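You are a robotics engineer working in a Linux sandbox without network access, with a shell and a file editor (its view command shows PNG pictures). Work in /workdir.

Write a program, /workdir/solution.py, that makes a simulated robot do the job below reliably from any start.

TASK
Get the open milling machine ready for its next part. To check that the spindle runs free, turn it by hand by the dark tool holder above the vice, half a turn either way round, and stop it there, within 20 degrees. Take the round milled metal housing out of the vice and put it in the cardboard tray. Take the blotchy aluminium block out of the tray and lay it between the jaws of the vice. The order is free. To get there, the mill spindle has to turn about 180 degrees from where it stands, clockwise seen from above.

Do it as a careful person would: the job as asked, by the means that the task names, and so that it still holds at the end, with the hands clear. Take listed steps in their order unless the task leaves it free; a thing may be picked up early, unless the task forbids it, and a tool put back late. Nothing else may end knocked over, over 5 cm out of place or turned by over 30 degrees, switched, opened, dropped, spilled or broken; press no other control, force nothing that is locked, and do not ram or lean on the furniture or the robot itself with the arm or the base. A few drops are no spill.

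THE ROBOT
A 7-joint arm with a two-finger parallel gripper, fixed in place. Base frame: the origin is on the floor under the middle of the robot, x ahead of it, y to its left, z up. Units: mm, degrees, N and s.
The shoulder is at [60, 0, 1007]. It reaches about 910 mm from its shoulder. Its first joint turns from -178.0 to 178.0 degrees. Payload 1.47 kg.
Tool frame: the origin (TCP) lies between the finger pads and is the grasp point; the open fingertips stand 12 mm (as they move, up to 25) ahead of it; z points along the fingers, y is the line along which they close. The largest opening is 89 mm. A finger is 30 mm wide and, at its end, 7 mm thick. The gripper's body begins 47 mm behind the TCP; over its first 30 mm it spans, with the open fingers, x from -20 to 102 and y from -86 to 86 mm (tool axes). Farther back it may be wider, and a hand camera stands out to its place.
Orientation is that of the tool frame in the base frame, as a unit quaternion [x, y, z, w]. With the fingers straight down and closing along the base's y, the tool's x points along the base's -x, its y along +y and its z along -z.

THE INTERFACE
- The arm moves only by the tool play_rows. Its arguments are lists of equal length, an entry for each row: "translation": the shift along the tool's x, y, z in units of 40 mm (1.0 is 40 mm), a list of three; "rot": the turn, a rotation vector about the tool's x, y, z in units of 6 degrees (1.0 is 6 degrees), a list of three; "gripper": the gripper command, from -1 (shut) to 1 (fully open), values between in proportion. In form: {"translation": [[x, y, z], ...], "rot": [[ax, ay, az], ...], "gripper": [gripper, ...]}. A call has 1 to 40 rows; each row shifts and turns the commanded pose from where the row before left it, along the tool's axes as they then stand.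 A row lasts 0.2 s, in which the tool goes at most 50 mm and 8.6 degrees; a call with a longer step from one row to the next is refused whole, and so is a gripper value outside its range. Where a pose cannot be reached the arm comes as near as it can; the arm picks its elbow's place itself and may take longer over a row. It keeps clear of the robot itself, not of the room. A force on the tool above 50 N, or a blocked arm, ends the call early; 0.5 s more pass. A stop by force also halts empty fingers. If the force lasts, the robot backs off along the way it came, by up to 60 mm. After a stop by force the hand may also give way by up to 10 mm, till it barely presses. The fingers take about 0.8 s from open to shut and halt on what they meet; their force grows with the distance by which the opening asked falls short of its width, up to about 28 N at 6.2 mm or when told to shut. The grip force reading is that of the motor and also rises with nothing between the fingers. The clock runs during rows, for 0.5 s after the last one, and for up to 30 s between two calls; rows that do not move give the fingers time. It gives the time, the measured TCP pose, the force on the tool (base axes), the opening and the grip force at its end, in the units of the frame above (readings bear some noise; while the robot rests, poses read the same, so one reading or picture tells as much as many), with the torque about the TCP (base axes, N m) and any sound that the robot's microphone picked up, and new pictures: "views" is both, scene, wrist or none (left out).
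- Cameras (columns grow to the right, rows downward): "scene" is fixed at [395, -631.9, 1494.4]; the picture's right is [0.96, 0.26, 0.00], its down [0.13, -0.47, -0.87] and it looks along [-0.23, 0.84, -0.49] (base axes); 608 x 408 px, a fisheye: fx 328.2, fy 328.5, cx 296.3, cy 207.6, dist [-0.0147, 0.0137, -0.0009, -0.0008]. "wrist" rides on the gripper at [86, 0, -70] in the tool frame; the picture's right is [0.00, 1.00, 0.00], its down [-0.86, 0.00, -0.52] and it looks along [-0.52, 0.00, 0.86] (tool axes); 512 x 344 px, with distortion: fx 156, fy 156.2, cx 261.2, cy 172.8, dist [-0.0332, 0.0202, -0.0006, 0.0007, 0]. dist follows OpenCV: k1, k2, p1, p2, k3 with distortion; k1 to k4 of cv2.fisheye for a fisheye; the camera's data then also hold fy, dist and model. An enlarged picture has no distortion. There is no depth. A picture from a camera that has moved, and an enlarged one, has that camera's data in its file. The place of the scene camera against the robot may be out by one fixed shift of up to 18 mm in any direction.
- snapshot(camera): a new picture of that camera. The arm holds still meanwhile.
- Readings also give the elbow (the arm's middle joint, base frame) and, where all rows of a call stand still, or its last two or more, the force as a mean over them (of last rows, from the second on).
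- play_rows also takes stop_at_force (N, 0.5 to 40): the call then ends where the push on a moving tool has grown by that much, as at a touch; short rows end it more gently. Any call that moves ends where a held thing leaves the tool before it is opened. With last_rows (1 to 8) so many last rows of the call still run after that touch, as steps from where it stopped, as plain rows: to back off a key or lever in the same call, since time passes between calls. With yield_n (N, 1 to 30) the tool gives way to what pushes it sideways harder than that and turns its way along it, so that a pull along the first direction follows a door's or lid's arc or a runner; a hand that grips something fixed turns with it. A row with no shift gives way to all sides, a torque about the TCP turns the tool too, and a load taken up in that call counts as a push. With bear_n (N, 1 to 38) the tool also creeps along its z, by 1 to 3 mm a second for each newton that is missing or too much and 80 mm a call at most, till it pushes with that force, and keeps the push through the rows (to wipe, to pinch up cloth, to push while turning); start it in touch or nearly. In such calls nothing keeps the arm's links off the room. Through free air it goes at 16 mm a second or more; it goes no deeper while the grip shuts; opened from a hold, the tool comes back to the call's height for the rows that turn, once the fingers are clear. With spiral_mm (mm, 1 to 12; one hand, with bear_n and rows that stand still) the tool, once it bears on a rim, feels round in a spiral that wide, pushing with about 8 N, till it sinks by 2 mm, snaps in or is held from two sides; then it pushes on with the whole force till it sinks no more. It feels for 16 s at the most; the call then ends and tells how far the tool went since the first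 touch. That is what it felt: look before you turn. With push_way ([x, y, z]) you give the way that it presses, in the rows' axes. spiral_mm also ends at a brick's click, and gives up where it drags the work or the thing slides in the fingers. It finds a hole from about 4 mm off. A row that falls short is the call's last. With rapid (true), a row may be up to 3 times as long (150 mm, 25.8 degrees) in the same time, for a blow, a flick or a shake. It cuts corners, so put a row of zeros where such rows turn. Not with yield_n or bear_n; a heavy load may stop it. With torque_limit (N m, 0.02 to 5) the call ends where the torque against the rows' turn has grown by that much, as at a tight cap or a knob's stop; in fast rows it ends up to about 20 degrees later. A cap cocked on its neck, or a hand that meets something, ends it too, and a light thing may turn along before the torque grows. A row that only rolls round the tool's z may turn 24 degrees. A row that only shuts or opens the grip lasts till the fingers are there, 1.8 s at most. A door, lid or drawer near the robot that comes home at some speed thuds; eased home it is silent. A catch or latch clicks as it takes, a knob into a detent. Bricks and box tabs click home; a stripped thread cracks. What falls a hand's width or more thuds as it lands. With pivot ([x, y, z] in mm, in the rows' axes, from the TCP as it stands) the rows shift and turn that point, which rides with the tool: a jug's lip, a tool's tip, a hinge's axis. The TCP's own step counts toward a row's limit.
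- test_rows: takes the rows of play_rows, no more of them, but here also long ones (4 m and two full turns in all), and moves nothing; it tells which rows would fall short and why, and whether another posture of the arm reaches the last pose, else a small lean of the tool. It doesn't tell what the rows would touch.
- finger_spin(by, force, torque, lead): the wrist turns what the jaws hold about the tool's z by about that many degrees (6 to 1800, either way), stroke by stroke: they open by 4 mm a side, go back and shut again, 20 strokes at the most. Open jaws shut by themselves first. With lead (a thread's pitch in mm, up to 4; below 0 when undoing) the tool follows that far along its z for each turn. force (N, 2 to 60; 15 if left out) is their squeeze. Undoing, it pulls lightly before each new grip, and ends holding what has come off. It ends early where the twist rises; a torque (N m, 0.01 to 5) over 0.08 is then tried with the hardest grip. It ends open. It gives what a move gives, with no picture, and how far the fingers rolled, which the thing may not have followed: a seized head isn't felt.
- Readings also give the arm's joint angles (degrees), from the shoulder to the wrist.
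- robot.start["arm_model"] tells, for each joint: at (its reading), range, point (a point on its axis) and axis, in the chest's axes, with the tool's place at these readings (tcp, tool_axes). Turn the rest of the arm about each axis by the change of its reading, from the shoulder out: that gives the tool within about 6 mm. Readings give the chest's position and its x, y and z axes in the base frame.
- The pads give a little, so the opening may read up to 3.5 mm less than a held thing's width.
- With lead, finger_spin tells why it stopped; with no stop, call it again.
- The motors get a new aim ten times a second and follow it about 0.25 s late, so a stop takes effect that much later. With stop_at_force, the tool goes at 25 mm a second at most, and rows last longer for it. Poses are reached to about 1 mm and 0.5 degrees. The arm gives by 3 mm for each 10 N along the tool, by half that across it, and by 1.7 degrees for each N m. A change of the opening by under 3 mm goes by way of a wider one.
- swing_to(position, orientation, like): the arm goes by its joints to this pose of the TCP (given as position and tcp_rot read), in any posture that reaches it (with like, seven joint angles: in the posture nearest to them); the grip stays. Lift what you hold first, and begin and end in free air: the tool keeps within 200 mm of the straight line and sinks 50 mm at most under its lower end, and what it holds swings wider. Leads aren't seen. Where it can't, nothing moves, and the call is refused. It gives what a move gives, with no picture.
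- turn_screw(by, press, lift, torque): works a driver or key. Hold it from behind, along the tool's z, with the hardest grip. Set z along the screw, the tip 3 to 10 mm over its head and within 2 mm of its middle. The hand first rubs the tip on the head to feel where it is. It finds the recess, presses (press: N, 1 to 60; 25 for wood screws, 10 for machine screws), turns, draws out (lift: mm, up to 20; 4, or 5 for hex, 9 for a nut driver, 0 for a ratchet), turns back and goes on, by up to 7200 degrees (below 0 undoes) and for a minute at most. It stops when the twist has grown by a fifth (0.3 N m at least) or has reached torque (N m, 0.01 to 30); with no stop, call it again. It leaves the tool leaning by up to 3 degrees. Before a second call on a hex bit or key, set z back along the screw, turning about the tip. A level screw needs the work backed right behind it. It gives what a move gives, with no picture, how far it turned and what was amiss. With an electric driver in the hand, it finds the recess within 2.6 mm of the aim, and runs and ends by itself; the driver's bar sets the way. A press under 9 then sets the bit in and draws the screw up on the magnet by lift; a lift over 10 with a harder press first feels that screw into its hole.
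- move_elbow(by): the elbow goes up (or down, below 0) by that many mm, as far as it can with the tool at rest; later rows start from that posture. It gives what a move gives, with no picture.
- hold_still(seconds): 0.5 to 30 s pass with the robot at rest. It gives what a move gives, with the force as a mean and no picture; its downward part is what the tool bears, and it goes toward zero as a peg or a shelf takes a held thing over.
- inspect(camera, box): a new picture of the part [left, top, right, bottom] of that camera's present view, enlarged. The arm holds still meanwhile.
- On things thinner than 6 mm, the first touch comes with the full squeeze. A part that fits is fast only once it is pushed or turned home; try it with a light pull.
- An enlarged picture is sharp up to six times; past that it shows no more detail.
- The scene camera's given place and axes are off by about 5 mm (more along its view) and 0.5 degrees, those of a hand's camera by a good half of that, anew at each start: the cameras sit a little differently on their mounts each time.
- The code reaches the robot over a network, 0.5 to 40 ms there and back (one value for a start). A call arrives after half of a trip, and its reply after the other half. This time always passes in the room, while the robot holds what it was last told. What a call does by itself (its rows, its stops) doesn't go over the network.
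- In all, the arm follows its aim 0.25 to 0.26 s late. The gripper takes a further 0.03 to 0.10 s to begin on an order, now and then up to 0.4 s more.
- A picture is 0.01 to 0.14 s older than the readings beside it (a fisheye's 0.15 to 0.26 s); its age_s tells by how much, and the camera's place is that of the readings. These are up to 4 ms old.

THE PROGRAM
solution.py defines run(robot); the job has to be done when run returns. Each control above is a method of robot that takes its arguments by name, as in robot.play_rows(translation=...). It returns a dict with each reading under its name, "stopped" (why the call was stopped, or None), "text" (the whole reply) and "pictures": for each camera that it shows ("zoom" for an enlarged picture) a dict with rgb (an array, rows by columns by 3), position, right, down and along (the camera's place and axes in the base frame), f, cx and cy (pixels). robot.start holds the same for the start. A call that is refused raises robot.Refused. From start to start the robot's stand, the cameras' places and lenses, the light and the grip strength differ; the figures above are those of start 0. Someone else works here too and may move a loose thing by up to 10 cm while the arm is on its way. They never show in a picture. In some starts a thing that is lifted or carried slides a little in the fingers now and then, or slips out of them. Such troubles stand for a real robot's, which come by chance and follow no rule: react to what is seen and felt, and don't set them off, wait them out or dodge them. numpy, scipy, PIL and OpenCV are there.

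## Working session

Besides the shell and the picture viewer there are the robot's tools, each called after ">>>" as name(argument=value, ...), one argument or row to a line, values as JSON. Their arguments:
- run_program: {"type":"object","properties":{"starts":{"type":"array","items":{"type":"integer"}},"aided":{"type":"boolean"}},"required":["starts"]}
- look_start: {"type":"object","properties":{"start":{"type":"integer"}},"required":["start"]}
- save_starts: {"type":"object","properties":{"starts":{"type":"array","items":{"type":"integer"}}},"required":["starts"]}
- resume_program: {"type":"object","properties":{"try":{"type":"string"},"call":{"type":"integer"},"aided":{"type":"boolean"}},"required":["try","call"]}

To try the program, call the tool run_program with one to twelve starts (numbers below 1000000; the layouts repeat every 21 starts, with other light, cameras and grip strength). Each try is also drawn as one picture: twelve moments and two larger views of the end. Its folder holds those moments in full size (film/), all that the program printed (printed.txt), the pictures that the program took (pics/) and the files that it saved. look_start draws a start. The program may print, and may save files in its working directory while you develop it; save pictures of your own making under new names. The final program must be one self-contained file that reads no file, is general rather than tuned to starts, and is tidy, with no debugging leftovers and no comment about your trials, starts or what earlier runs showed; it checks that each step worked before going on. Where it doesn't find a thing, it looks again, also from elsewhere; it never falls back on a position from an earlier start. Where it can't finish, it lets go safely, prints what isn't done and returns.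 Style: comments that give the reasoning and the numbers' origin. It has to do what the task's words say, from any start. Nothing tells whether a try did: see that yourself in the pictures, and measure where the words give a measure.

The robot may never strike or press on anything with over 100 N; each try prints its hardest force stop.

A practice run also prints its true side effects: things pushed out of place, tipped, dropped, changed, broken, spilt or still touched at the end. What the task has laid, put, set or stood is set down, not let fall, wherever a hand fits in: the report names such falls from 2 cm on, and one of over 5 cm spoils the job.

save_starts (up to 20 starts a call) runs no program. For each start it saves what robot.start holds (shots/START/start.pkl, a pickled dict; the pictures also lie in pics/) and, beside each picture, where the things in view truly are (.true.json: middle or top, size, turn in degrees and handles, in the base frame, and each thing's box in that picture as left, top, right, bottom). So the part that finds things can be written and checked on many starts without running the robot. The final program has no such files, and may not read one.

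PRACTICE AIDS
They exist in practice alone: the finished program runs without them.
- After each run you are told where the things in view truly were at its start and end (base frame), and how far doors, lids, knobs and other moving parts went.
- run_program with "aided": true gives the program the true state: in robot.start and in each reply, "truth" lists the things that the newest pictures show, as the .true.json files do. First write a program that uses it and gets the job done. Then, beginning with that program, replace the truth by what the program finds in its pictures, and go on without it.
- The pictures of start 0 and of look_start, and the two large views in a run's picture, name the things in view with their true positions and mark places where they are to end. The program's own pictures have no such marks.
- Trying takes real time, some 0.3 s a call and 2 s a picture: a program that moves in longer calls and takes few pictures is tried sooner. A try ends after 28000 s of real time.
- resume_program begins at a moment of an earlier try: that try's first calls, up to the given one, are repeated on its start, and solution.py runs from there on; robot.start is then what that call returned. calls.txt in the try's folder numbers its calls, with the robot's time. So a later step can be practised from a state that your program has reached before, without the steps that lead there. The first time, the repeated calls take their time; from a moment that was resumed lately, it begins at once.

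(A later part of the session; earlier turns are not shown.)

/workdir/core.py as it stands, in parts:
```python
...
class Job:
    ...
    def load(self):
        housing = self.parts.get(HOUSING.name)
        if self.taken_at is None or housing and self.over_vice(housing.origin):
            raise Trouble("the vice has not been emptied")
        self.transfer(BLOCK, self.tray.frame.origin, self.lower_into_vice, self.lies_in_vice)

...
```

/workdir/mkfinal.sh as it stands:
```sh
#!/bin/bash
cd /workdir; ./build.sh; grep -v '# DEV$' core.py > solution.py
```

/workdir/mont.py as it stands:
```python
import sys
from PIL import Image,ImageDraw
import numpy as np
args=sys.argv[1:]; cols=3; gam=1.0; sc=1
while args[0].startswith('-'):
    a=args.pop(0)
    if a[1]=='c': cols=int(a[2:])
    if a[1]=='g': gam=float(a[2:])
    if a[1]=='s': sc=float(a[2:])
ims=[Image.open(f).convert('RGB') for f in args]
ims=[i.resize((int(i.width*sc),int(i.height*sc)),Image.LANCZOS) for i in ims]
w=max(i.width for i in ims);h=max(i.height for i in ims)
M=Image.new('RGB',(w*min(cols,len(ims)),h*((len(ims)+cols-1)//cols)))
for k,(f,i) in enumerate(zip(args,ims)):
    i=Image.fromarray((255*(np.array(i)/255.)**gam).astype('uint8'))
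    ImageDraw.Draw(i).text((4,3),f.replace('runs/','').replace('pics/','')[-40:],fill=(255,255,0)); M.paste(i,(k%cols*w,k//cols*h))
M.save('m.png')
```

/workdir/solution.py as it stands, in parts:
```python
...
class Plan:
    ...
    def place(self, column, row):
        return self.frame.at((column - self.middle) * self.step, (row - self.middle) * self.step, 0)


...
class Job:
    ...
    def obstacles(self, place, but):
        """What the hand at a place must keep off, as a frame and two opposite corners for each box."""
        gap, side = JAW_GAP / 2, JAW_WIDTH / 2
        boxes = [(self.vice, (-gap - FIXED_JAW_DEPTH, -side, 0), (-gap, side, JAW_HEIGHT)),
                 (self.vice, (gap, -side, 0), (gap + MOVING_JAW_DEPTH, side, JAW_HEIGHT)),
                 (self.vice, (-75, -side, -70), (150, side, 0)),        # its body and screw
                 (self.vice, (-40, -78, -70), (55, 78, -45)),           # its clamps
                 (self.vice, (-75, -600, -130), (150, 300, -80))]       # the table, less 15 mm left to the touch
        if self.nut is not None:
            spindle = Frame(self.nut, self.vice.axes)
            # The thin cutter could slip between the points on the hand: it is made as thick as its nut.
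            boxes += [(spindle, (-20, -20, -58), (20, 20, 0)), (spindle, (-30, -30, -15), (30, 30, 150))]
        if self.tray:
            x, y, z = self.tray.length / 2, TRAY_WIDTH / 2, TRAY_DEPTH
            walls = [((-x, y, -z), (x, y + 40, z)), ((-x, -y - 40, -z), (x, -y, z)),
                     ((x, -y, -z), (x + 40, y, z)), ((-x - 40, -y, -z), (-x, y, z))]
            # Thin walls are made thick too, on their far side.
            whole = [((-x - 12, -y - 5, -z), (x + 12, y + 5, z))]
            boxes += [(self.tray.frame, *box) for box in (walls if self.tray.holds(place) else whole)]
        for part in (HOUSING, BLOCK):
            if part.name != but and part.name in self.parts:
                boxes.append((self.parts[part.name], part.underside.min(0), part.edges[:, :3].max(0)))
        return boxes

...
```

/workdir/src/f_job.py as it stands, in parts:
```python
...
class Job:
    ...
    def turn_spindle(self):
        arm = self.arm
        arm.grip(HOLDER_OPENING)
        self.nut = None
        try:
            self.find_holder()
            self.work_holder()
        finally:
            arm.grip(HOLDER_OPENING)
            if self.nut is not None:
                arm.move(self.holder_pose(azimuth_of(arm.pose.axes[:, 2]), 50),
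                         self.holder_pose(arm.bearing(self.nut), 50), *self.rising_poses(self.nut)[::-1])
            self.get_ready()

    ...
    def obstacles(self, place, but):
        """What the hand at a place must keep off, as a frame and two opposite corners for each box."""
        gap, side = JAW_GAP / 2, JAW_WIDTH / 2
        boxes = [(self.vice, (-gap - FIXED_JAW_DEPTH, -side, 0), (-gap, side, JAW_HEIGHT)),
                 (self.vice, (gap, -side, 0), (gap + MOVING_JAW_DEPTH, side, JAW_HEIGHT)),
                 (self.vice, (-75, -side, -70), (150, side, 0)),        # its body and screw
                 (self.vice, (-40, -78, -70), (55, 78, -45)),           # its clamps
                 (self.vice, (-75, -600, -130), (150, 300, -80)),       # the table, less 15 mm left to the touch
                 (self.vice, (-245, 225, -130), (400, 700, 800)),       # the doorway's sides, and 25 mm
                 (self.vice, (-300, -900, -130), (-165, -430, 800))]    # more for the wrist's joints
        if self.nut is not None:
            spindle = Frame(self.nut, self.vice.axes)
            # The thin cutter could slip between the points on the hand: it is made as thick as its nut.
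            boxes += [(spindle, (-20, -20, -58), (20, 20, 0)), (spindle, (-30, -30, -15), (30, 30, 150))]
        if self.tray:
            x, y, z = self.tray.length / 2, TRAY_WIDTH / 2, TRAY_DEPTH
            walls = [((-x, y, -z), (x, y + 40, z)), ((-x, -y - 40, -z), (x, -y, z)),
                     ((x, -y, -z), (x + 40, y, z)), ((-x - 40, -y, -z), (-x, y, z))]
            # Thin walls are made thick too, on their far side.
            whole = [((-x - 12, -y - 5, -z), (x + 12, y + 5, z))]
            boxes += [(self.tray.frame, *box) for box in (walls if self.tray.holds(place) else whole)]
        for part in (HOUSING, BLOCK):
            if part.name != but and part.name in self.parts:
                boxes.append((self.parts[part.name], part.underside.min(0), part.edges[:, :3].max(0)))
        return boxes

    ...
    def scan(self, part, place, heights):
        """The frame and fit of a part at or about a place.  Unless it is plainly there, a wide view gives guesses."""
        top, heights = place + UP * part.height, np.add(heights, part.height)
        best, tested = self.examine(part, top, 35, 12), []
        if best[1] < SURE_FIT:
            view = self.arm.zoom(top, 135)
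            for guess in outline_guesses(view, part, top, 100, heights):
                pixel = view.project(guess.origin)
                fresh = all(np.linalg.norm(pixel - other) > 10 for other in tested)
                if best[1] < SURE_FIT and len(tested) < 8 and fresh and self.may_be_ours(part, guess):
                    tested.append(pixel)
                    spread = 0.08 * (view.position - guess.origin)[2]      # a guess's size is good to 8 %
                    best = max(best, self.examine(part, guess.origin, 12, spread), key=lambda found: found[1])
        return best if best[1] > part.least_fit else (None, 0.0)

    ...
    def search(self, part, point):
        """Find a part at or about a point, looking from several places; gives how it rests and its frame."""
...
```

```bash
cd /workdir && python - <<'E'
p='src/f_job.py'; s=open(p).read()
old=s[s.index("                 (self.vice, (-75, -600, -130), (150, 300, -80)),"):s.index("        if self.nut is not None:\n            spindle")]
new='''                 (self.vice, (-75, -600, -130), (150, 300, -80))]       # the table, less 15 mm left to the touch
        # The doorway's sides with the control panel and the door's handle, and 25 mm for the wrist's joints.
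        boxes += [(self.vice, (-400, 225, -130), (400, 700, 800)), (self.vice, (-300, -900, -130), (-165, -430, 800))]
'''
s=s.replace(old,new)
open(p,'w').write(s)
E
./mkfinal.sh; python t44.py | head -8; awk 'length>115{print FILENAME": "FNR": "length}' solution.py; grep -n DEV solution.py; wc solution.py; cat src/b_vice.py; python -m pyflakes solution.py 2>&1 | head
```

```text
(250, 610, 929.4, 90)
  100   --   --   --    0   60   80   60  120  180   --   --
    0   --   --   --    0    0    0    0   40  100   --   --
 -100   --   --   --    0    0    0    0    0  100   --   --
 -200   --   --   --    0    0    0    0    0   80  160   --
 -300   --   --   --    0    0    0    0    0   20  120   --
 -400   --   --   --    0    0    0    0    0    0   20   80
-20 -20 -20 
solution.py: 1067: 118
solution.py: 1144: 118
 1480  9463 78253 solution.py

# ---------------------------------------------------------------- the vice

def blue_patches(view):
    """Places of blue-grey patches, the likeliest to be the vice's painted body first."""
    rgb = cv2.GaussianBlur(view.rgb.astype(np.float32), (0, 0), 1.5) + 8.0
    blueness = np.log(rgb[..., 2] / rgb[..., 0])
    blueness -= np.median(blueness)          # most of the room is grey: cancels the colour cast
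    labels, count = ndimage.label(blueness > 0.16)
    found = []
    for label in range(1, count + 1):
        rows, columns = np.nonzero(labels == label)
        way = view.ray((columns.mean(), rows.mean()))
        if len(rows) < 20 or way[2] > -0.25:
            continue
        place = view.on_level(way, np.mean(WORK_HEIGHTS))
        distance = np.linalg.norm(place - view.position)
        area = len(rows) * (distance / view.focal[0]) ** 2 * (way @ view.axes[:, 2]) ** 3
        # The body's front shows some 40 cm2 of a dull blue; hoses and screens are more vivid.
        oddness = abs(np.log(area / 4000.0)) + 4 * max(0.0, blueness[rows, columns].mean() - 0.35)
        if distance < 1100 and oddness < 2.5:
            found.append((oddness, place))
    return [place for _, place in sorted(found, key=lambda item: item[0])]


def dark_spots(view, plan):
    """Centres of socket-sized spots that are darker than all their surroundings."""
    shade = cv2.GaussianBlur(view.sample(plan.points, view.shade()), (0, 0), 1.0 / plan.step)
    reach = 1.75 * SCREW_RADIUS / plan.step
    ring = np.min([shifted(shade, *(reach * heading(a)[:2])) for a in range(0, 360, 30)], 0)
    core = cv2.GaussianBlur(shade, (0, 0), 1.5 / plan.step)
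    spots = []
    for column, row, _ in peaks(ring - core, 0.1, int(reach), 30):
        # The centroid of what is darker than halfway gives a fraction of a pixel.
        ys, xs = np.mgrid[-int(reach):int(reach) + 1, -int(reach):int(reach) + 1]
        patch = cv2.getRectSubPix(shade, xs.shape, (float(column), float(row)))
        depth = (ring[row, column] - patch) / (ring[row, column] - core[row, column])
        weight = np.clip(np.nan_to_num(2 * depth - 0.5), 0, 1) * (np.hypot(xs, ys) <= reach)
        if weight.sum() > 0:
            spots.append(plan.place(column + np.average(xs, weights=weight),
                                    row + np.average(ys, weights=weight)))
    return spots


def vice_from_screws(left, right):
    frame = Frame.level((left + right) / 2, azimuth_of(left - right) - 90)
    return Frame(frame.at(SCREW_SETBACK, 0, -JAW_HEIGHT), frame.axes)


def screws_of(vice):
    return vice.at([[-SCREW_SETBACK, side * SCREW_SPACING / 2, JAW_HEIGHT] for side in (1, -1)])


def jaw_is_plain(view, shade, vice):
    """Whether the fixed jaw's top is smooth but for two solid sockets, as lettering and buttons are not."""
    plan = Plan(Frame(screws_of(vice).mean(0), vice.axes), 45, 0.5)
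    values = cv2.GaussianBlur(view.sample(plan.points, shade), (0, 0), 1.2 / plan.step)
    x, y, _ = np.moveaxis(plan.frame.local(plan.points), -1, 0)
    from_socket = np.hypot(x, np.abs(y) - SCREW_SPACING / 2) / SCREW_RADIUS
    top = (x > -13) & (x < 6) & (from_socket > 2)       # a part in the vice may overlap the rest
    roughness = np.percentile(np.nan_to_num(np.hypot(*np.gradient(values, plan.step))[top]), 80)
    contrast = (np.percentile(values[(from_socket > 1.5) & (from_socket < 2)], 20)
                - np.percentile(values[from_socket < 0.5], 80))
    return contrast > 7 * roughness                     # more than the top changes over 7 mm


def jaw_outline_seen(view, shade, vice):
    """The share of the jaws' seven edges that show within 3.5 mm of where they belong."""
    gap, side = JAW_GAP / 2, JAW_WIDTH / 2
    front, back = -gap - FIXED_JAW_DEPTH, gap + MOVING_JAW_DEPTH
    lines = [((x, -side), (x, side), 0) for x in (front, -gap, gap)]
    lines += [((x0, y), (x1, y), 1) for y in (-side, side) for x0, x1 in ((front, -gap), (gap, back))]
    offsets, support = np.arange(-3.5, 3.6, 0.5), []
    for start, end, across in lines:
        line = np.linspace(vice.at(*start, JAW_HEIGHT), vice.at(*end, JAW_HEIGHT), 16)
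        profiles = view.sample(line[:, None] + offsets[:, None] * vice.axes[:, across], shade)
        slopes = np.nan_to_num(np.gradient(profiles, offsets, axis=1))
        support.append(np.abs(np.median(slopes, 0)).max())
    return float(np.mean(np.clip(np.array(support) / FAINT_EDGE, 0, 1)))


def supposed_vices(view, near, half):
    """A vice for each pair of dark spots within half a width of a point.

    Rectified on any level plane, the screws show as two dark spots; their known
    spacing then gives the true height.  The fixed jaw faces the robot.
    """
    for pair in combinations(dark_spots(view, Plan(Frame.level(near, 0), half, half / 250)), 2):
        scale = SCREW_SPACING / max(np.linalg.norm(pair[0] - pair[1]), 1.0)
        left, right = (view.position + (spot - view.position) * scale for spot in pair)
        yield vice_from_screws(*((left, right) if np.cross(right, left)[2] > 0 else (right, left)))


def recognise_vice(view, near):
    """The vice within 200 mm of a point, or None.  From afar all of its jaws must show."""
    shade = view.shade()
    fits = [(jaw_outline_seen(view, shade, vice), vice) for vice in supposed_vices(view, near, 200)
            if WORK_HEIGHTS[0] < vice.origin[2] < WORK_HEIGHTS[1] and jaw_is_plain(view, shade, vice)]
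    seen, vice = max(fits, key=lambda fit: fit[0], default=(0, None))
    return vice if seen > 0.8 else None


def track_vice(view, known):
    """The vice as one more view places it, or None if that is not where it was seen before."""
    shade = view.shade()
    fits = [vice for vice in supposed_vices(view, screws_of(known).mean(0), 90)
            if np.linalg.norm(vice.origin - known.origin) < 40 and abs(wrap(vice.azimuth - known.azimuth)) < 8
            and jaw_outline_seen(view, shade, vice) > 0.6]      # from close by, some edges are out of view
    return min(fits, key=lambda vice: np.linalg.norm(vice.origin - known.origin), default=None)


def calibrate(sightings, vice):
    """Fit the vice's place and the camera mount's error to the screws as seen from several sides."""
    def unpack(x):
        return Frame.level(vice.origin + x[:3], vice.azimuth + x[3]), x[4:]

    def misfit(x):
        frame, error = unpack(x)
        screws, terms = screws_of(frame), []
        for picture, pixels in sightings:
            view = View(picture, error)
            mm_per_pixel = np.linalg.norm(screws[0] - view.position) / view.focal[0]
            terms.append((view.project(screws) - pixels).ravel() * mm_per_pixel / 0.3)
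        # A sighting is good to 0.3 mm; the mount is said to be off by about 3 mm and 0.3 degrees.
        return np.concatenate(terms + [error[:3] / 3.0, error[3:] / 0.3])

    fit = least_squares(misfit, np.zeros(10), loss="soft_l1")
    return *unpack(fit.x), 0.3 * float(np.sqrt(np.mean(fit.fun[:-6] ** 2)))
python3.13: No module named pyflakes
```

```bash
cd /workdir && python - <<'E'
p='src/f_job.py'; s=open(p).read()
s=s.replace('''        boxes += [(self.vice, (-400, 225, -130), (400, 700, 800)), (self.vice, (-300, -900, -130), (-165, -430, 800))]
''','''        boxes += [(self.vice, (-400, 225, -130), (400, 700, 800)),
                  (self.vice, (-300, -900, -130), (-165, -430, 800))]
''')
s=s.replace('"""The frame and fit of a part at or about a place.  Unless it is plainly there, a wide view gives guesses."""','"""A part\'s frame and fit at or about a place.  Unless it is plainly there, a wide view gives guesses."""')
open(p,'w').write(s)
E
./mkfinal.sh; awk 'length>115{print FILENAME": "FNR": "length}' solution.py; python - <<'E'
import ast,re
src=open('/workdir/solution.py').read(); t=ast.parse(src)
names=[]
for n in ast.walk(t):
    if isinstance(n,(ast.FunctionDef,ast.ClassDef)): names.append(n.name)
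    if isinstance(n,ast.Name) and isinstance(n.ctx,ast.Store): names.append(n.id)
    if isinstance(n,ast.alias): names.append(n.asname or n.name)
    if isinstance(n,ast.Attribute) and isinstance(n.ctx,ast.Store): names.append(n.attr)
print([n for n in set(names) if len(re.findall(r'\b'+n+r'\b',src))<2])
print([l for l in src.splitlines() if re.search(r'open\(|trial|start \d|earlier run|DEV|debug',l)])
E
rm -rf src_bak5; cp -r src src_bak5; md5sum solution.py
```

```text
[]
[]
08474a13439f81d11af4048f988777aa  solution.py
```

>>> run_program(
  starts=[161,162,163,164,165,167,168,169,170,271,292,313],
)

```text
start 161: the program ran to its end; ended at 187 s after 133 calls; force stops 0; side effects: none; picture: runs/068_start161/film.png
truly, at the start (base frame, mm): mill spindle middle [467.0, 325.0, 1273.0], turned to 0.0 degrees (shut 0.0, open 360.0); milled metal housing middle [462.0, 320.0, 944.0], turned -135.0 degrees; cardboard tray middle [254.0, -526.0, 886.0], turned -136.0 degrees; tarnished aluminium block middle [233.0, -505.0, 873.0], turned -135.0 degrees; machine vice top [467.0, 325.0, 930.0], turned -135.0 degrees
truly, at the end (base frame, mm): mill spindle middle [467.0, 325.0, 1272.0], turned to 178.8 degrees (shut 0.0, open 360.0); milled metal housing middle [311.0, -584.0, 871.0], turned 143.0 degrees; cardboard tray middle [254.0, -526.0, 886.0], turned -136.0 degrees; tarnished aluminium block middle [467.0, 326.0, 940.0], turned -45.0 degrees; machine vice top [467.0, 325.0, 930.0], turned -135.0 degrees; vice jaw middle [505.0, 364.0, 935.0], slid to 0.0 (shut 0.0, open 19.0); vice valve middle [-21.0, 403.0, 1070.0], turned to 0.0 degrees (shut 0.0, open 90.0)
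truly, parts that move: mill spindle turns from 0 (shut) to 360 (open) degrees: 0 at the start, 0 to 178.8 on the way, 178.8 at the end; console run button slides from 0 (shut) to 2 (open) mm: -0 at the start, -0 to -0 on the way, -0 at the end; vice jaw slides from 0 (shut) to 19 (open) mm: 0 at the start, 0 to 0 on the way, 0 at the end; vice valve turns from 0 (shut) to 90 (open) degrees: 0 at the start, 0 to 0 on the way, 0 at the end; spindle head slides from 0 (shut) to 250 (open) mm: 0 at the start, 0 to 0.8 on the way, 0.8 at the end
The machine is ready.

start 162: the program ran to its end; ended at 191 s after 133 calls; force stops 0; side effects: none; picture: runs/068_start162/film.png
truly, at the start (base frame, mm): mill spindle middle [467.0, 325.0, 1273.0], turned to 0.0 degrees (shut 0.0, open 360.0); milled metal housing middle [462.0, 320.0, 944.0], turned -135.0 degrees; cardboard tray middle [253.0, -526.0, 886.0], turned -136.0 degrees; tarnished aluminium block middle [233.0, -505.0, 873.0], turned -135.0 degrees; machine vice top [467.0, 325.0, 930.0], turned -135.0 degrees; screen console middle [327.0, -201.0, 902.0], turned -135.0 degrees; console run button middle [311.0, -325.0, 940.0], slid to -0.0 (shut 0.0, open 2.0); braided console lead middle [178.0, -187.0, 845.0]
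truly, at the end (base frame, mm): mill spindle middle [467.0, 325.0, 1272.0], turned to 178.5 degrees (shut 0.0, open 360.0); milled metal housing middle [313.0, -585.0, 871.0], turned 144.0 degrees; cardboard tray middle [254.0, -526.0, 886.0], turned -136.0 degrees; tarnished aluminium block middle [469.0, 328.0, 940.0], turned -45.0 degrees; machine vice top [467.0, 325.0, 930.0], turned -135.0 degrees; vice jaw middle [505.0, 364.0, 935.0], slid to 0.0 (shut 0.0, open 19.0)
truly, parts that move: mill spindle turns from 0 (shut) to 360 (open) degrees: 0 at the start, -0.2 to 178.5 on the way, 178.5 at the end; console run button slides from 0 (shut) to 2 (open) mm: -0 at the start, -0 to -0 on the way, -0 at the end; vice jaw slides from 0 (shut) to 19 (open) mm: 0 at the start, 0 to 0 on the way, 0 at the end; spindle head slides from 0 (shut) to 250 (open) mm: 0 at the start, 0 to 0.9 on the way, 0.9 at the end
The machine is ready.

start 163: the program ran to its end; ended at 189 s after 133 calls; force stops 0; side effects: none; picture: runs/068_start163/film.png
truly, at the start (base frame, mm): mill spindle middle [467.0, 325.0, 1273.0], turned to 0.0 degrees (shut 0.0, open 360.0); milled metal housing middle [462.0, 320.0, 944.0], turned -135.0 degrees; cardboard tray middle [253.0, -526.0, 886.0], turned -136.0 degrees; tarnished aluminium block middle [233.0, -505.0, 873.0], turned -135.0 degrees; machine vice top [467.0, 325.0, 930.0], turned -135.0 degrees; screen console middle [327.0, -201.0, 902.0], turned -135.0 degrees; console run button middle [311.0, -325.0, 940.0], slid to -0.0 (shut 0.0, open 2.0); braided console lead middle [178.0, -187.0, 845.0]
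truly, at the end (base frame, mm): mill spindle middle [467.0, 325.0, 1272.0], turned to 179.3 degrees (shut 0.0, open 360.0); milled metal housing middle [311.0, -588.0, 871.0], turned 144.0 degrees; cardboard tray middle [254.0, -526.0, 886.0], turned -136.0 degrees; tarnished aluminium block middle [466.0, 326.0, 940.0], turned -45.0 degrees; machine vice top [467.0, 325.0, 930.0], turned -135.0 degrees; vice jaw middle [505.0, 364.0, 935.0], slid to 0.0 (shut 0.0, open 19.0)
truly, parts that move: mill spindle turns from 0 (shut) to 360 (open) degrees: 0 at the start, 0 to 179.3 on the way, 179.3 at the end; console run button slides from 0 (shut) to 2 (open) mm: -0 at the start, -0 to -0 on the way, -0 at the end; vice jaw slides from 0 (shut) to 19 (open) mm: 0 at the start, 0 to 0 on the way, 0 at the end; spindle head slides from 0 (shut) to 250 (open) mm: 0 at the start, 0 to 0.8 on the way, 0.8 at the end
The machine is ready.

start 164: the program ran to its end; ended at 192 s after 133 calls; force stops 0; side effects: none; picture: runs/068_start164/film.png
truly, at the start (base frame, mm): mill spindle middle [467.0, 325.0, 1273.0], turned to 0.0 degrees (shut 0.0, open 360.0); milled metal housing middle [462.0, 320.0, 944.0], turned -135.0 degrees; cardboard tray middle [254.0, -526.0, 886.0], turned -136.0 degrees; tarnished aluminium block middle [233.0, -505.0, 873.0], turned -135.0 degrees; machine vice top [467.0, 325.0, 930.0], turned -135.0 degrees
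truly, at the end (base frame, mm): mill spindle middle [467.0, 325.0, 1272.0], turned to 179.0 degrees (shut 0.0, open 360.0); milled metal housing middle [309.0, -586.0, 871.0], turned 144.0 degrees; cardboard tray middle [254.0, -526.0, 886.0], turned -136.0 degrees; tarnished aluminium block middle [467.0, 327.0, 940.0], turned -45.0 degrees; machine vice top [467.0, 325.0, 930.0], turned -135.0 degrees; vice jaw middle [505.0, 364.0, 935.0], slid to 0.0 (shut 0.0, open 19.0)
truly, parts that move: mill spindle turns from 0 (shut) to 360 (open) degrees: 0 at the start, 0 to 179 on the way, 179 at the end; console run button slides from 0 (shut) to 2 (open) mm: -0 at the start, -0 to -0 on the way, -0 at the end; vice jaw slides from 0 (shut) to 19 (open) mm: 0 at the start, 0 to 0 on the way, 0 at the end; spindle head slides from 0 (shut) to 250 (open) mm: 0 at the start, 0 to 0.9 on the way, 0.9 at the end
The machine is ready.

start 165: the program ran to its end; ended at 190 s after 133 calls; force stops 0; side effects: none; picture: runs/068_start165/film.png
truly, at the start (base frame, mm): mill spindle middle [467.0, 325.0, 1273.0], turned to 0.0 degrees (shut 0.0, open 360.0); milled metal housing middle [462.0, 320.0, 944.0], turned -135.0 degrees; cardboard tray middle [254.0, -526.0, 886.0], turned -136.0 degrees; tarnished aluminium block middle [233.0, -505.0, 873.0], turned -135.0 degrees; machine vice top [467.0, 325.0, 930.0], turned -135.0 degrees
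truly, at the end (base frame, mm): mill spindle middle [467.0, 325.0, 1272.0], turned to 178.1 degrees (shut 0.0, open 360.0); cardboard tray middle [254.0, -526.0, 886.0], turned -136.0 degrees; tarnished aluminium block middle [468.0, 326.0, 940.0], turned -45.0 degrees; machine vice top [467.0, 325.0, 930.0], turned -135.0 degrees; vice jaw middle [505.0, 364.0, 935.0], slid to 0.0 (shut 0.0, open 19.0); vice valve middle [-21.0, 403.0, 1070.0], turned to 0.0 degrees (shut 0.0, open 90.0); cycle start button middle [-18.0, 407.0, 1290.0], slid to -0.0 (shut 0.0, open 4.0)
truly, parts that move: mill spindle turns from 0 (shut) to 360 (open) degrees: 0 at the start, 0 to 178.1 on the way, 178.1 at the end; console run button slides from 0 (shut) to 2 (open) mm: -0 at the start, -0 to -0 on the way, -0 at the end; vice jaw slides from 0 (shut) to 19 (open) mm: 0 at the start, 0 to 0 on the way, 0 at the end; vice valve turns from 0 (shut) to 90 (open) degrees: 0 at the start, 0 to 0 on the way, 0 at the end; cycle start button slides from 0 (shut) to 4 (open) mm: -0 at the start, -0 to -0 on the way, -0 at the end; spindle head slides from 0 (shut) to 250 (open) mm: 0 at the start, 0 to 0.9 on the way, 0.9 at the end
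The machine is ready.

start 167: the program ran to its end; ended at 190 s after 133 calls; force stops 0; side effects: none; picture: runs/068_start167/film.png
truly, at the start (base frame, mm): mill spindle middle [467.0, 325.0, 1273.0], turned to 0.0 degrees (shut 0.0, open 360.0); milled metal housing middle [462.0, 320.0, 944.0], turned -135.0 degrees; cardboard tray middle [253.0, -526.0, 886.0], turned -136.0 degrees; tarnished aluminium block middle [233.0, -505.0, 873.0], turned -135.0 degrees; machine vice top [467.0, 325.0, 930.0], turned -135.0 degrees; screen console middle [327.0, -201.0, 902.0], turned -135.0 degrees; console run button middle [311.0, -325.0, 940.0], slid to -0.0 (shut 0.0, open 2.0); braided console lead middle [178.0, -187.0, 845.0]
truly, at the end (base frame, mm): mill spindle middle [467.0, 325.0, 1272.0], turned to 180.0 degrees (shut 0.0, open 360.0); milled metal housing middle [311.0, -580.0, 871.0], turned 146.0 degrees; cardboard tray middle [254.0, -526.0, 886.0], turned -136.0 degrees; tarnished aluminium block middle [467.0, 326.0, 940.0], turned -45.0 degrees; machine vice top [467.0, 325.0, 930.0], turned -135.0 degrees; vice jaw middle [505.0, 364.0, 935.0], slid to 0.0 (shut 0.0, open 19.0)
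truly, parts that move: mill spindle turns from 0 (shut) to 360 (open) degrees: 0 at the start, 0 to 180 on the way, 180 at the end; console run button slides from 0 (shut) to 2 (open) mm: -0 at the start, -0 to -0 on the way, -0 at the end; vice jaw slides from 0 (shut) to 19 (open) mm: 0 at the start, 0 to 0 on the way, 0 at the end; vice valve turns from 0 (shut) to 90 (open) degrees: 0 at the start, 0 to 0 on the way, 0 at the end; spindle head slides from 0 (shut) to 250 (open) mm: 0 at the start, 0 to 0.9 on the way, 0.9 at the end
The machine is ready.

start 168: the program ran to its end; ended at 190 s after 133 calls; force stops 0; side effects: none; picture: runs/068_start168/film.png
truly, at the start (base frame, mm): mill spindle middle [431.0, 361.0, 1273.0], turned to 0.0 degrees (shut 0.0, open 360.0); milled metal housing middle [426.0, 355.0, 944.0], turned -135.0 degrees; cardboard tray middle [218.0, -491.0, 886.0], turned -136.0 degrees; tarnished aluminium block middle [197.0, -469.0, 873.0], turned -135.0 degrees; machine vice top [431.0, 361.0, 930.0], turned -135.0 degrees; screen console middle [292.0, -166.0, 902.0], turned -135.0 degrees; console run button middle [276.0, -290.0, 940.0], slid to -0.0 (shut 0.0, open 2.0)
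truly, at the end (base frame, mm): mill spindle middle [431.0, 361.0, 1272.0], turned to 178.0 degrees (shut 0.0, open 360.0); milled metal housing middle [275.0, -550.0, 871.0], turned 134.0 degrees; cardboard tray middle [218.0, -491.0, 886.0], turned -136.0 degrees; tarnished aluminium block middle [432.0, 359.0, 940.0], turned -45.0 degrees; machine vice top [431.0, 361.0, 930.0], turned -135.0 degrees; vice jaw middle [470.0, 399.0, 935.0], slid to 0.0 (shut 0.0, open 19.0)
truly, parts that move: mill spindle turns from 0 (shut) to 360 (open) degrees: 0 at the start, 0 to 178 on the way, 178 at the end; console run button slides from 0 (shut) to 2 (open) mm: -0 at the start, -0 to -0 on the way, -0 at the end; vice jaw slides from 0 (shut) to 19 (open) mm: 0 at the start, 0 to 0 on the way, 0 at the end; vice valve turns from 0 (shut) to 90 (open) degrees: 0 at the start, 0 to 0 on the way, 0 at the end; spindle head slides from 0 (shut) to 250 (open) mm: 0 at the start, 0 to 0.9 on the way, 0.9 at the end
The machine is ready.

start 169: the program ran to its end; ended at 196 s after 134 calls; force stops 0; side effects: none; picture: runs/068_start169/film.png
truly, at the start (base frame, mm): mill spindle middle [502.0, 290.0, 1273.0], turned to 0.0 degrees (shut 0.0, open 360.0); milled metal housing middle [497.0, 285.0, 944.0], turned -135.0 degrees; cardboard tray middle [289.0, -561.0, 886.0], turned -136.0 degrees; tarnished aluminium block middle [268.0, -540.0, 873.0], turned -135.0 degrees; machine vice top [502.0, 290.0, 930.0], turned -135.0 degrees; screen console middle [362.0, -237.0, 902.0], turned -135.0 degrees; console run button middle [346.0, -361.0, 940.0], slid to -0.0 (shut 0.0, open 2.0); braided console lead middle [213.0, -222.0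, 845.0]
truly, at the end (base frame, mm): mill spindle middle [502.0, 290.0, 1272.0], turned to 180.3 degrees (shut 0.0, open 360.0); cardboard tray middle [289.0, -561.0, 886.0], turned -136.0 degrees; tarnished aluminium block middle [502.0, 290.0, 940.0], turned -45.0 degrees; machine vice top [502.0, 290.0, 930.0], turned -135.0 degrees; vice jaw middle [541.0, 329.0, 935.0], slid to 0.0 (shut 0.0, open 19.0)
truly, parts that move: mill spindle turns from 0 (shut) to 360 (open) degrees: 0 at the start, 0 to 180.3 on the way, 180.3 at the end; console run button slides from 0 (shut) to 2 (open) mm: -0 at the start, -0 to -0 on the way, -0 at the end; vice jaw slides from 0 (shut) to 19 (open) mm: 0 at the start, 0 to 0 on the way, 0 at the end; vice valve turns from 0 (shut) to 90 (open) degrees: 0 at the start, 0 to 0 on the way, 0 at the end; spindle head slides from 0 (shut) to 250 (open) mm: 0 at the start, 0 to 1 on the way, 1 at the end
The machine is ready.

start 170: the program ran to its end; ended at 190 s after 133 calls; force stops 0; side effects: none; picture: runs/068_start170/film.png
truly, at the start (base frame, mm): mill spindle middle [467.0, 325.0, 1273.0], turned to 0.0 degrees (shut 0.0, open 360.0); milled metal housing middle [462.0, 320.0, 944.0], turned -135.0 degrees; cardboard tray middle [253.0, -526.0, 886.0], turned -136.0 degrees; tarnished aluminium block middle [233.0, -505.0, 873.0], turned -135.0 degrees; machine vice top [467.0, 325.0, 930.0], turned -135.0 degrees; screen console middle [327.0, -201.0, 902.0], turned -135.0 degrees; console run button middle [311.0, -325.0, 940.0], slid to -0.0 (shut 0.0, open 2.0); braided console lead middle [178.0, -187.0, 845.0]
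truly, at the end (base frame, mm): mill spindle middle [467.0, 325.0, 1272.0], turned to 179.9 degrees (shut 0.0, open 360.0); milled metal housing middle [311.0, -581.0, 871.0], turned 145.0 degrees; cardboard tray middle [254.0, -526.0, 886.0], turned -136.0 degrees; tarnished aluminium block middle [463.0, 327.0, 940.0], turned -45.0 degrees; machine vice top [467.0, 325.0, 930.0], turned -135.0 degrees; vice jaw middle [505.0, 364.0, 935.0], slid to 0.0 (shut 0.0, open 19.0); cycle start button middle [-18.0, 407.0, 1290.0], slid to -0.0 (shut 0.0, open 4.0)
truly, parts that move: mill spindle turns from 0 (shut) to 360 (open) degrees: 0 at the start, 0 to 179.9 on the way, 179.9 at the end; console run button slides from 0 (shut) to 2 (open) mm: -0 at the start, -0 to -0 on the way, -0 at the end; vice jaw slides from 0 (shut) to 19 (open) mm: 0 at the start, 0 to 0 on the way, 0 at the end; spindle head slides from 0 (shut) to 250 (open) mm: 0 at the start, 0 to 1 on the way, 1 at the end; cycle start button slides from 0 (shut) to 4 (open) mm: -0 at the start, -0 to -0 on the way, -0 at the end
The machine is ready.

start 271: the program ran to its end; ended at 210 s after 163 calls; force stops 0; side effects: none; picture: runs/068_start271/film.png
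truly, at the start (base frame, mm): mill spindle middle [250.0, 610.0, 1273.0], turned to 0.0 degrees (shut 0.0, open 360.0); milled metal housing middle [250.0, 603.0, 944.0], turned -90.0 degrees; cardboard tray middle [701.0, -143.0, 886.0], turned -91.0 degrees; tarnished aluminium block middle [671.0, -142.0, 873.0], turned -90.0 degrees; machine vice top [250.0, 610.0, 930.0], turned -90.0 degrees; console run button middle [600.0, 40.0, 940.0], slid to -0.0 (shut 0.0, open 2.0); screen console middle [524.0, 139.0, 902.0], turned -90.0 degrees; braided console lead middle [408.0, 44.0, 845.0]
truly, at the end (base frame, mm): mill spindle middle [250.0, 610.0, 1272.0], turned to 179.1 degrees (shut 0.0, open 360.0); milled metal housing middle [783.0, -143.0, 871.0], turned -163.0 degrees; cardboard tray middle [701.0, -143.0, 886.0], turned -91.0 degrees; tarnished aluminium block middle [248.0, 610.0, 940.0], turned 0.0 degrees; machine vice top [250.0, 610.0, 930.0], turned -90.0 degrees; vice valve middle [-150.0, 320.0, 1070.0], turned to 0.0 degrees (shut 0.0, open 90.0); cycle start button middle [-150.0, 325.0, 1290.0], slid to -0.0 (shut 0.0, open 4.0); vice jaw middle [250.0, 665.0, 935.0], slid to 0.0 (shut 0.0, open 19.0); coolant reservoir lid middle [-150.0, 287.0, 826.0], turned to -0.0 degrees (shut 0.0, open 92.0)
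truly, parts that move: mill spindle turns from 0 (shut) to 360 (open) degrees: 0 at the start, 0 to 179.1 on the way, 179.1 at the end; console run button slides from 0 (shut) to 2 (open) mm: -0 at the start, -0 to -0 on the way, -0 at the end; vice jaw slides from 0 (shut) to 19 (open) mm: 0 at the start, 0 to 0 on the way, 0 at the end; coolant reservoir lid turns from 0 (shut) to 92 (open) degrees: -0 at the start, -0 to -0 on the way, -0 at the end; spindle head slides from 0 (shut) to 250 (open) mm: 0 at the start, 0 to 0.9 on the way, 0.9 at the end; vice valve turns from 0 (shut) to 90 (open) degrees: 0 at the start, 0 to 0 on the way, 0 at the end; cycle start button slides from 0 (shut) to 4 (open) mm: -0 at the start, -0 to -0 on the way, -0 at the end
The machine is ready.

start 292: the program ran to its end; ended at 197 s after 133 calls; force stops 0; side effects: none; picture: runs/068_start292/film.png
truly, at the start (base frame, mm): mill spindle middle [250.0, 610.0, 1273.0], turned to 0.0 degrees (shut 0.0, open 360.0); milled metal housing middle [250.0, 603.0, 944.0], turned -90.0 degrees; cardboard tray middle [701.0, -143.0, 886.0], turned -91.0 degrees; tarnished aluminium block middle [671.0, -143.0, 873.0], turned -90.0 degrees; machine vice top [250.0, 610.0, 930.0], turned -90.0 degrees
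truly, at the end (base frame, mm): mill spindle middle [250.0, 610.0, 1272.0], turned to 178.0 degrees (shut 0.0, open 360.0); milled metal housing middle [778.0, -144.0, 871.0], turned -166.0 degrees; cardboard tray middle [701.0, -143.0, 886.0], turned -91.0 degrees; tarnished aluminium block middle [250.0, 608.0, 940.0], turned 0.0 degrees; machine vice top [250.0, 610.0, 930.0], turned -90.0 degrees; vice valve middle [-150.0, 320.0, 1070.0], turned to 0.0 degrees (shut 0.0, open 90.0); vice jaw middle [250.0, 665.0, 935.0], slid to 0.0 (shut 0.0, open 19.0); program dial middle [-260.0, 319.0, 1165.0], turned to 0.0 degrees (shut 0.0, open 90.0); work light switch middle [-260.0, 318.0, 1060.0], turned to 0.0 degrees (shut 0.0, open 90.0); coolant reservoir lid middle [-150.0, 287.0, 826.0], turned to -0.0 degrees (shut 0.0, open 92.0)
truly, parts that move: mill spindle turns from 0 (shut) to 360 (open) degrees: 0 at the start, 0 to 178 on the way, 178 at the end; vice jaw slides from 0 (shut) to 19 (open) mm: 0 at the start, 0 to 0 on the way, 0 at the end; program dial turns from 0 (shut) to 90 (open) degrees: 0 at the start, 0 to 0 on the way, 0 at the end; work light switch turns from 0 (shut) to 90 (open) degrees: 0 at the start, 0 to 0 on the way, 0 at the end; coolant reservoir lid turns from 0 (shut) to 92 (open) degrees: -0 at the start, -0 to -0 on the way, -0 at the end; spindle head slides from 0 (shut) to 250 (open) mm: 0 at the start, 0 to 0.9 on the way, 0.9 at the end; vice valve turns from 0 (shut) to 90 (open) degrees: 0 at the start, 0 to 0 on the way, 0 at the end; console run button slides from 0 (shut) to 2 (open) mm: -0 at the start, -0 to -0 on the way, -0 at the end
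The machine is ready.

start 313: the program ran to its end; ended at 191 s after 133 calls; force stops 0; side effects: none; picture: runs/068_start313/film.png
truly, at the start (base frame, mm): milled metal housing middle [250.0, 603.0, 944.0], turned -90.0 degrees; cardboard tray middle [701.0, -143.0, 886.0], turned -91.0 degrees; tarnished aluminium block middle [671.0, -143.0, 873.0], turned -90.0 degrees; machine vice top [250.0, 610.0, 930.0], turned -90.0 degrees
truly, at the end (base frame, mm): mill spindle middle [250.0, 610.0, 1272.0], turned to 180.9 degrees (shut 0.0, open 360.0); milled metal housing middle [786.0, -146.0, 871.0], turned -164.0 degrees; cardboard tray middle [701.0, -143.0, 886.0], turned -91.0 degrees; tarnished aluminium block middle [249.0, 611.0, 940.0], turned 0.0 degrees; machine vice top [250.0, 610.0, 930.0], turned -90.0 degrees; vice valve middle [-150.0, 320.0, 1070.0], turned to 0.0 degrees (shut 0.0, open 90.0); cycle start button middle [-150.0, 325.0, 1290.0], slid to -0.0 (shut 0.0, open 4.0); vice jaw middle [250.0, 665.0, 935.0], slid to 0.0 (shut 0.0, open 19.0); program dial middle [-260.0, 319.0, 1165.0], turned to 0.0 degrees (shut 0.0, open 90.0); coolant reservoir lid middle [-150.0, 287.0, 826.0], turned to -0.0 degrees (shut 0.0, open 92.0)
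truly, parts that move: console run button slides from 0 (shut) to 2 (open) mm: -0 at the start, -0 to -0 on the way, -0 at the end; cycle start button slides from 0 (shut) to 4 (open) mm: -0 at the start, -0 to -0 on the way, -0 at the end; vice jaw slides from 0 (shut) to 19 (open) mm: 0 at the start, 0 to 0 on the way, 0 at the end; program dial turns from 0 (shut) to 90 (open) degrees: 0 at the start, 0 to 0 on the way, 0 at the end; work light switch turns from 0 (shut) to 90 (open) degrees: 0 at the start, 0 to 0 on the way, 0 at the end; spindle head slides from 0 (shut) to 250 (open) mm: 0 at the start, 0 to 1 on the way, 1 at the end; mill spindle turns from 0 (shut) to 360 (open) degrees: 0 at the start, 0 to 180.9 on the way, 180.9 at the end; vice valve turns from 0 (shut) to 90 (open) degrees: 0 at the start, 0 to 0 on the way, 0 at the end
The machine is ready.
```

```bash
cd /workdir && for s in 165 169 271; do ls runs/068_start$s/pics/*_wrist.png | tail -2 | tr '\n' ' '; echo; done; python mont.py -s0.8 $(for s in 165 169 271; do ls runs/068_start$s/pics/*_wrist.png | tail -1; done) $(for s in 165 169 271; do ls runs/068_start$s/pics/*_zoom.png | tail -1; done); for s in 271 292; do awk '{print $4}' runs/068_start$s/calls.txt | uniq -c | awk '{printf "%s%s ", $1, substr($2,1,2)}'; echo; done
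```

```text
runs/068_start165/pics/118_wrist.png runs/068_start165/pics/126_wrist.png 
runs/068_start169/pics/118_wrist.png runs/068_start169/pics/126_wrist.png 
runs/068_start271/pics/150_wrist.png runs/068_start271/pics/158_wrist.png 
1sn 3in 1pl 1sn 3in 1pl 1sn 3in 1pl 1sn 3in 1pl 1sn 3in 1sw 1sn 3in 1pl 1sn 1in 2sw 1in 1pl 1in 1sw 1pl 1in 1pl 1in 1pl 1in 1sw 2pl 1in 2pl 1in 1pl 1in 1pl 1in 4pl 1in 4pl 1in 4pl 1in 4pl 1in 4pl 1in 4pl 1in 2pl 1sw 2pl 1sn 2pl 1sn 2pl 1sn 2pl 1sn 1pl 1sn 1pl 1sn 2pl 1in 1pl 1in 2pl 1in 8pl 1ho 5pl 1sn 2pl 1in 1pl 1in 1pl 1sn 2pl 1in 1pl 1in 2pl 1in 8pl 1ho 6pl 1in 1pl 1in 2pl 1sw 
1sn 1in 2sw 1in 1pl 1in 1sw 1pl 1in 1pl 1in 1pl 1in 1sw 2pl 1in 2pl 1in 1pl 1in 1pl 1in 4pl 1in 4pl 1in 4pl 1in 4pl 1in 4pl 1in 4pl 1in 2pl 1sw 2pl 1sn 2pl 1sn 2pl 1sn 2pl 1sn 1pl 1sn 1pl 1sn 2pl 1in 1pl 1in 2pl 1in 8pl 1ho 5pl 1sn 2pl 1in 1pl 1in 1pl 1sn 2pl 1in 1pl 1in 2pl 1in 8pl 1ho 6pl 1in 1pl 1in 2pl 1sw 
```

View /workdir/m.png

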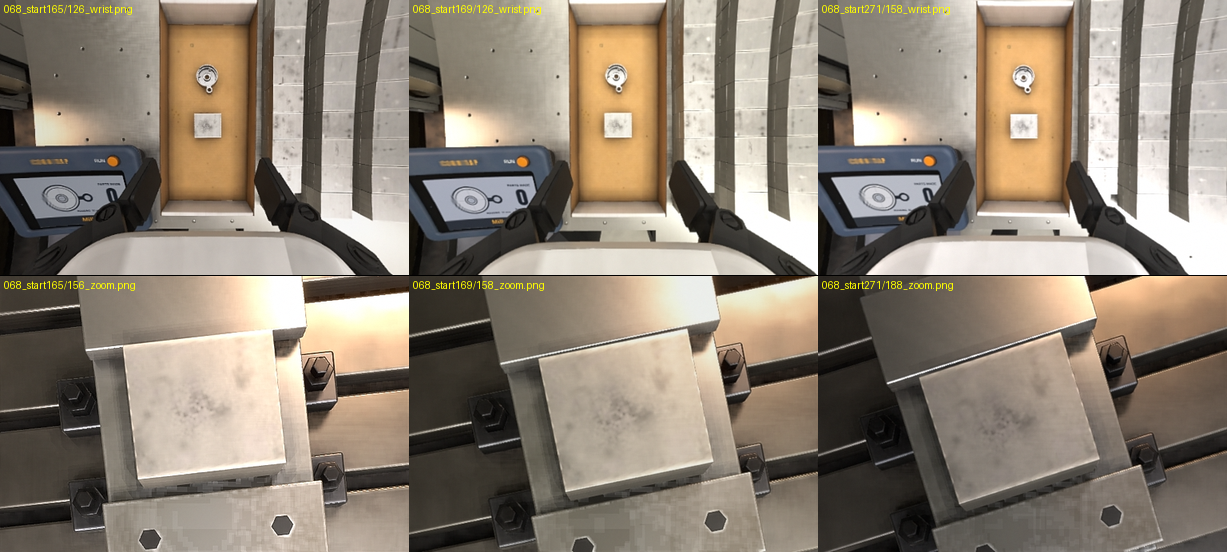

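```bash
cd /workdir && ls runs/068_start271/pics | head -60 | grep png | tr '\n' ' '; python mont.py -s0.6 $(ls runs/068_start271/pics/*.png | grep -v scene | sed -n '2,5p;6,9p;22,27p' | head -12)
```

```text
000_scene.png 000_wrist.png 001_wrist.png 002_zoom.png 003_zoom.png 004_zoom.png 006_wrist.png 007_zoom.png 008_zoom.png 009_zoom.png 012_wrist.png 013_zoom.png 014_zoom.png 015_zoom.png 018_wrist.png 019_zoom.png 020_zoom.png 021_zoom.png 023_wrist.png 024_zoom.png 025_zoom.png 026_zoom.png 029_wrist.png 030_zoom.png 031_zoom.png 032_zoom.png 034_wrist.png 035_zoom.png 039_zoom.png 041_zoom.png 
```

View /workdir/m.png

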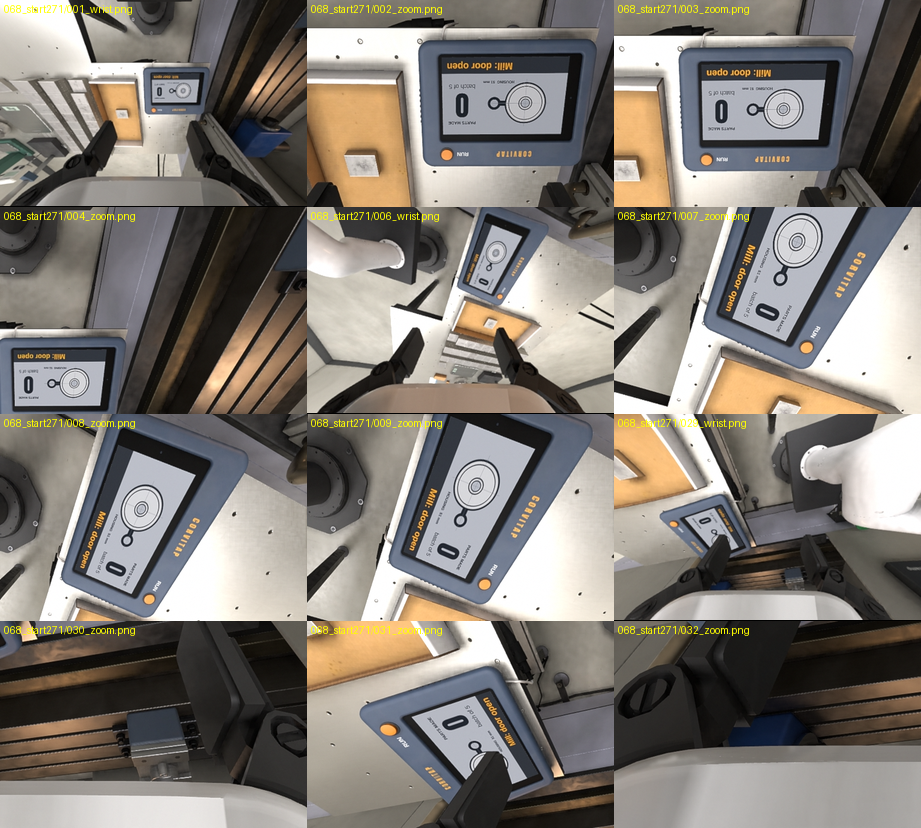

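```bash
cd /workdir && python - <<'E'
import glob,json,re,numpy as np
rows=[]
for d in sorted(glob.glob('runs/0[3-6]*_start*')):
    calls=[l.split()[3] for l in open(d+'/calls.txt')]
    # snapshots before the first pair of swings
    n=0
    for a,b in zip(calls,calls[1:]):
        if a=='swing_to' and b=='swing_to': break
        n+=a=='snapshot'
    f=glob.glob(d+'/pics/000_wrist.json')
    if n>1 and f: rows.append((d[5:],int(d.split('start')[1])%21,n,np.round(json.load(open(f[0]))['position']).tolist()))
for r in rows: print(r)
pos={}
for f in glob.glob('shots/*/pics/000_wrist.json'):
    s=int(f.split('/')[1]); 
    if s%21==19: print(s,np.round(json.load(open(f))['position']))
for f in sorted(glob.glob('runs/*/pics/000_wrist.json')):
    s=int(f.split('/')[1].split('start')[1])
    if s%21==19 and s not in pos and open(f.replace('pics/000_wrist.json','film')+'/../calls.txt').readline(): pos[s]=np.round(json.load(open(f))['position']).tolist()
print(pos)
E
```

```text
('030_start145', 19, 4, [239.0, 33.0, 1300.0])
('031_start124', 19, 7, [345.0, 48.0, 1300.0])
('034_start19', 19, 4, [239.0, 34.0, 1300.0])
('036_start19', 19, 4, [239.0, 34.0, 1300.0])
('037_start19', 19, 4, [239.0, 34.0, 1300.0])
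('044_start187', 19, 7, [345.0, 48.0, 1300.0])
('044_start208', 19, 6, [345.0, 47.0, 1300.0])
('047_start250', 19, 4, [239.0, 34.0, 1299.0])
('055_start250', 19, 4, [239.0, 34.0, 1299.0])
('056_start19', 19, 4, [239.0, 34.0, 1300.0])
('066_start19', 19, 4, [239.0, 34.0, 1300.0])
('068_start271', 19, 7, [345.0, 48.0, 1300.0])
19 [ 239.   34. 1300.]
40 [ 230.  -44. 1452.]
61 [ 239.   34. 1300.]
82 [ 344.   48. 1300.]
{19: [239.0, 34.0, 1300.0], 82: [344.0, 48.0, 1300.0], 40: [230.0, -44.0, 1452.0], 103: [238.0, 34.0, 1300.0], 124: [345.0, 48.0, 1300.0], 145: [239.0, 33.0, 1300.0], 166: [233.0, 15.0, 1452.0], 187: [345.0, 48.0, 1300.0], 208: [345.0, 47.0, 1300.0], 229: [231.0, -48.0, 1452.0], 250: [239.0, 34.0, 1299.0], 271: [345.0, 48.0, 1300.0], 292: [223.0, 81.0, 1451.0], 313: [226.0, 70.0, 1451.0]}
```

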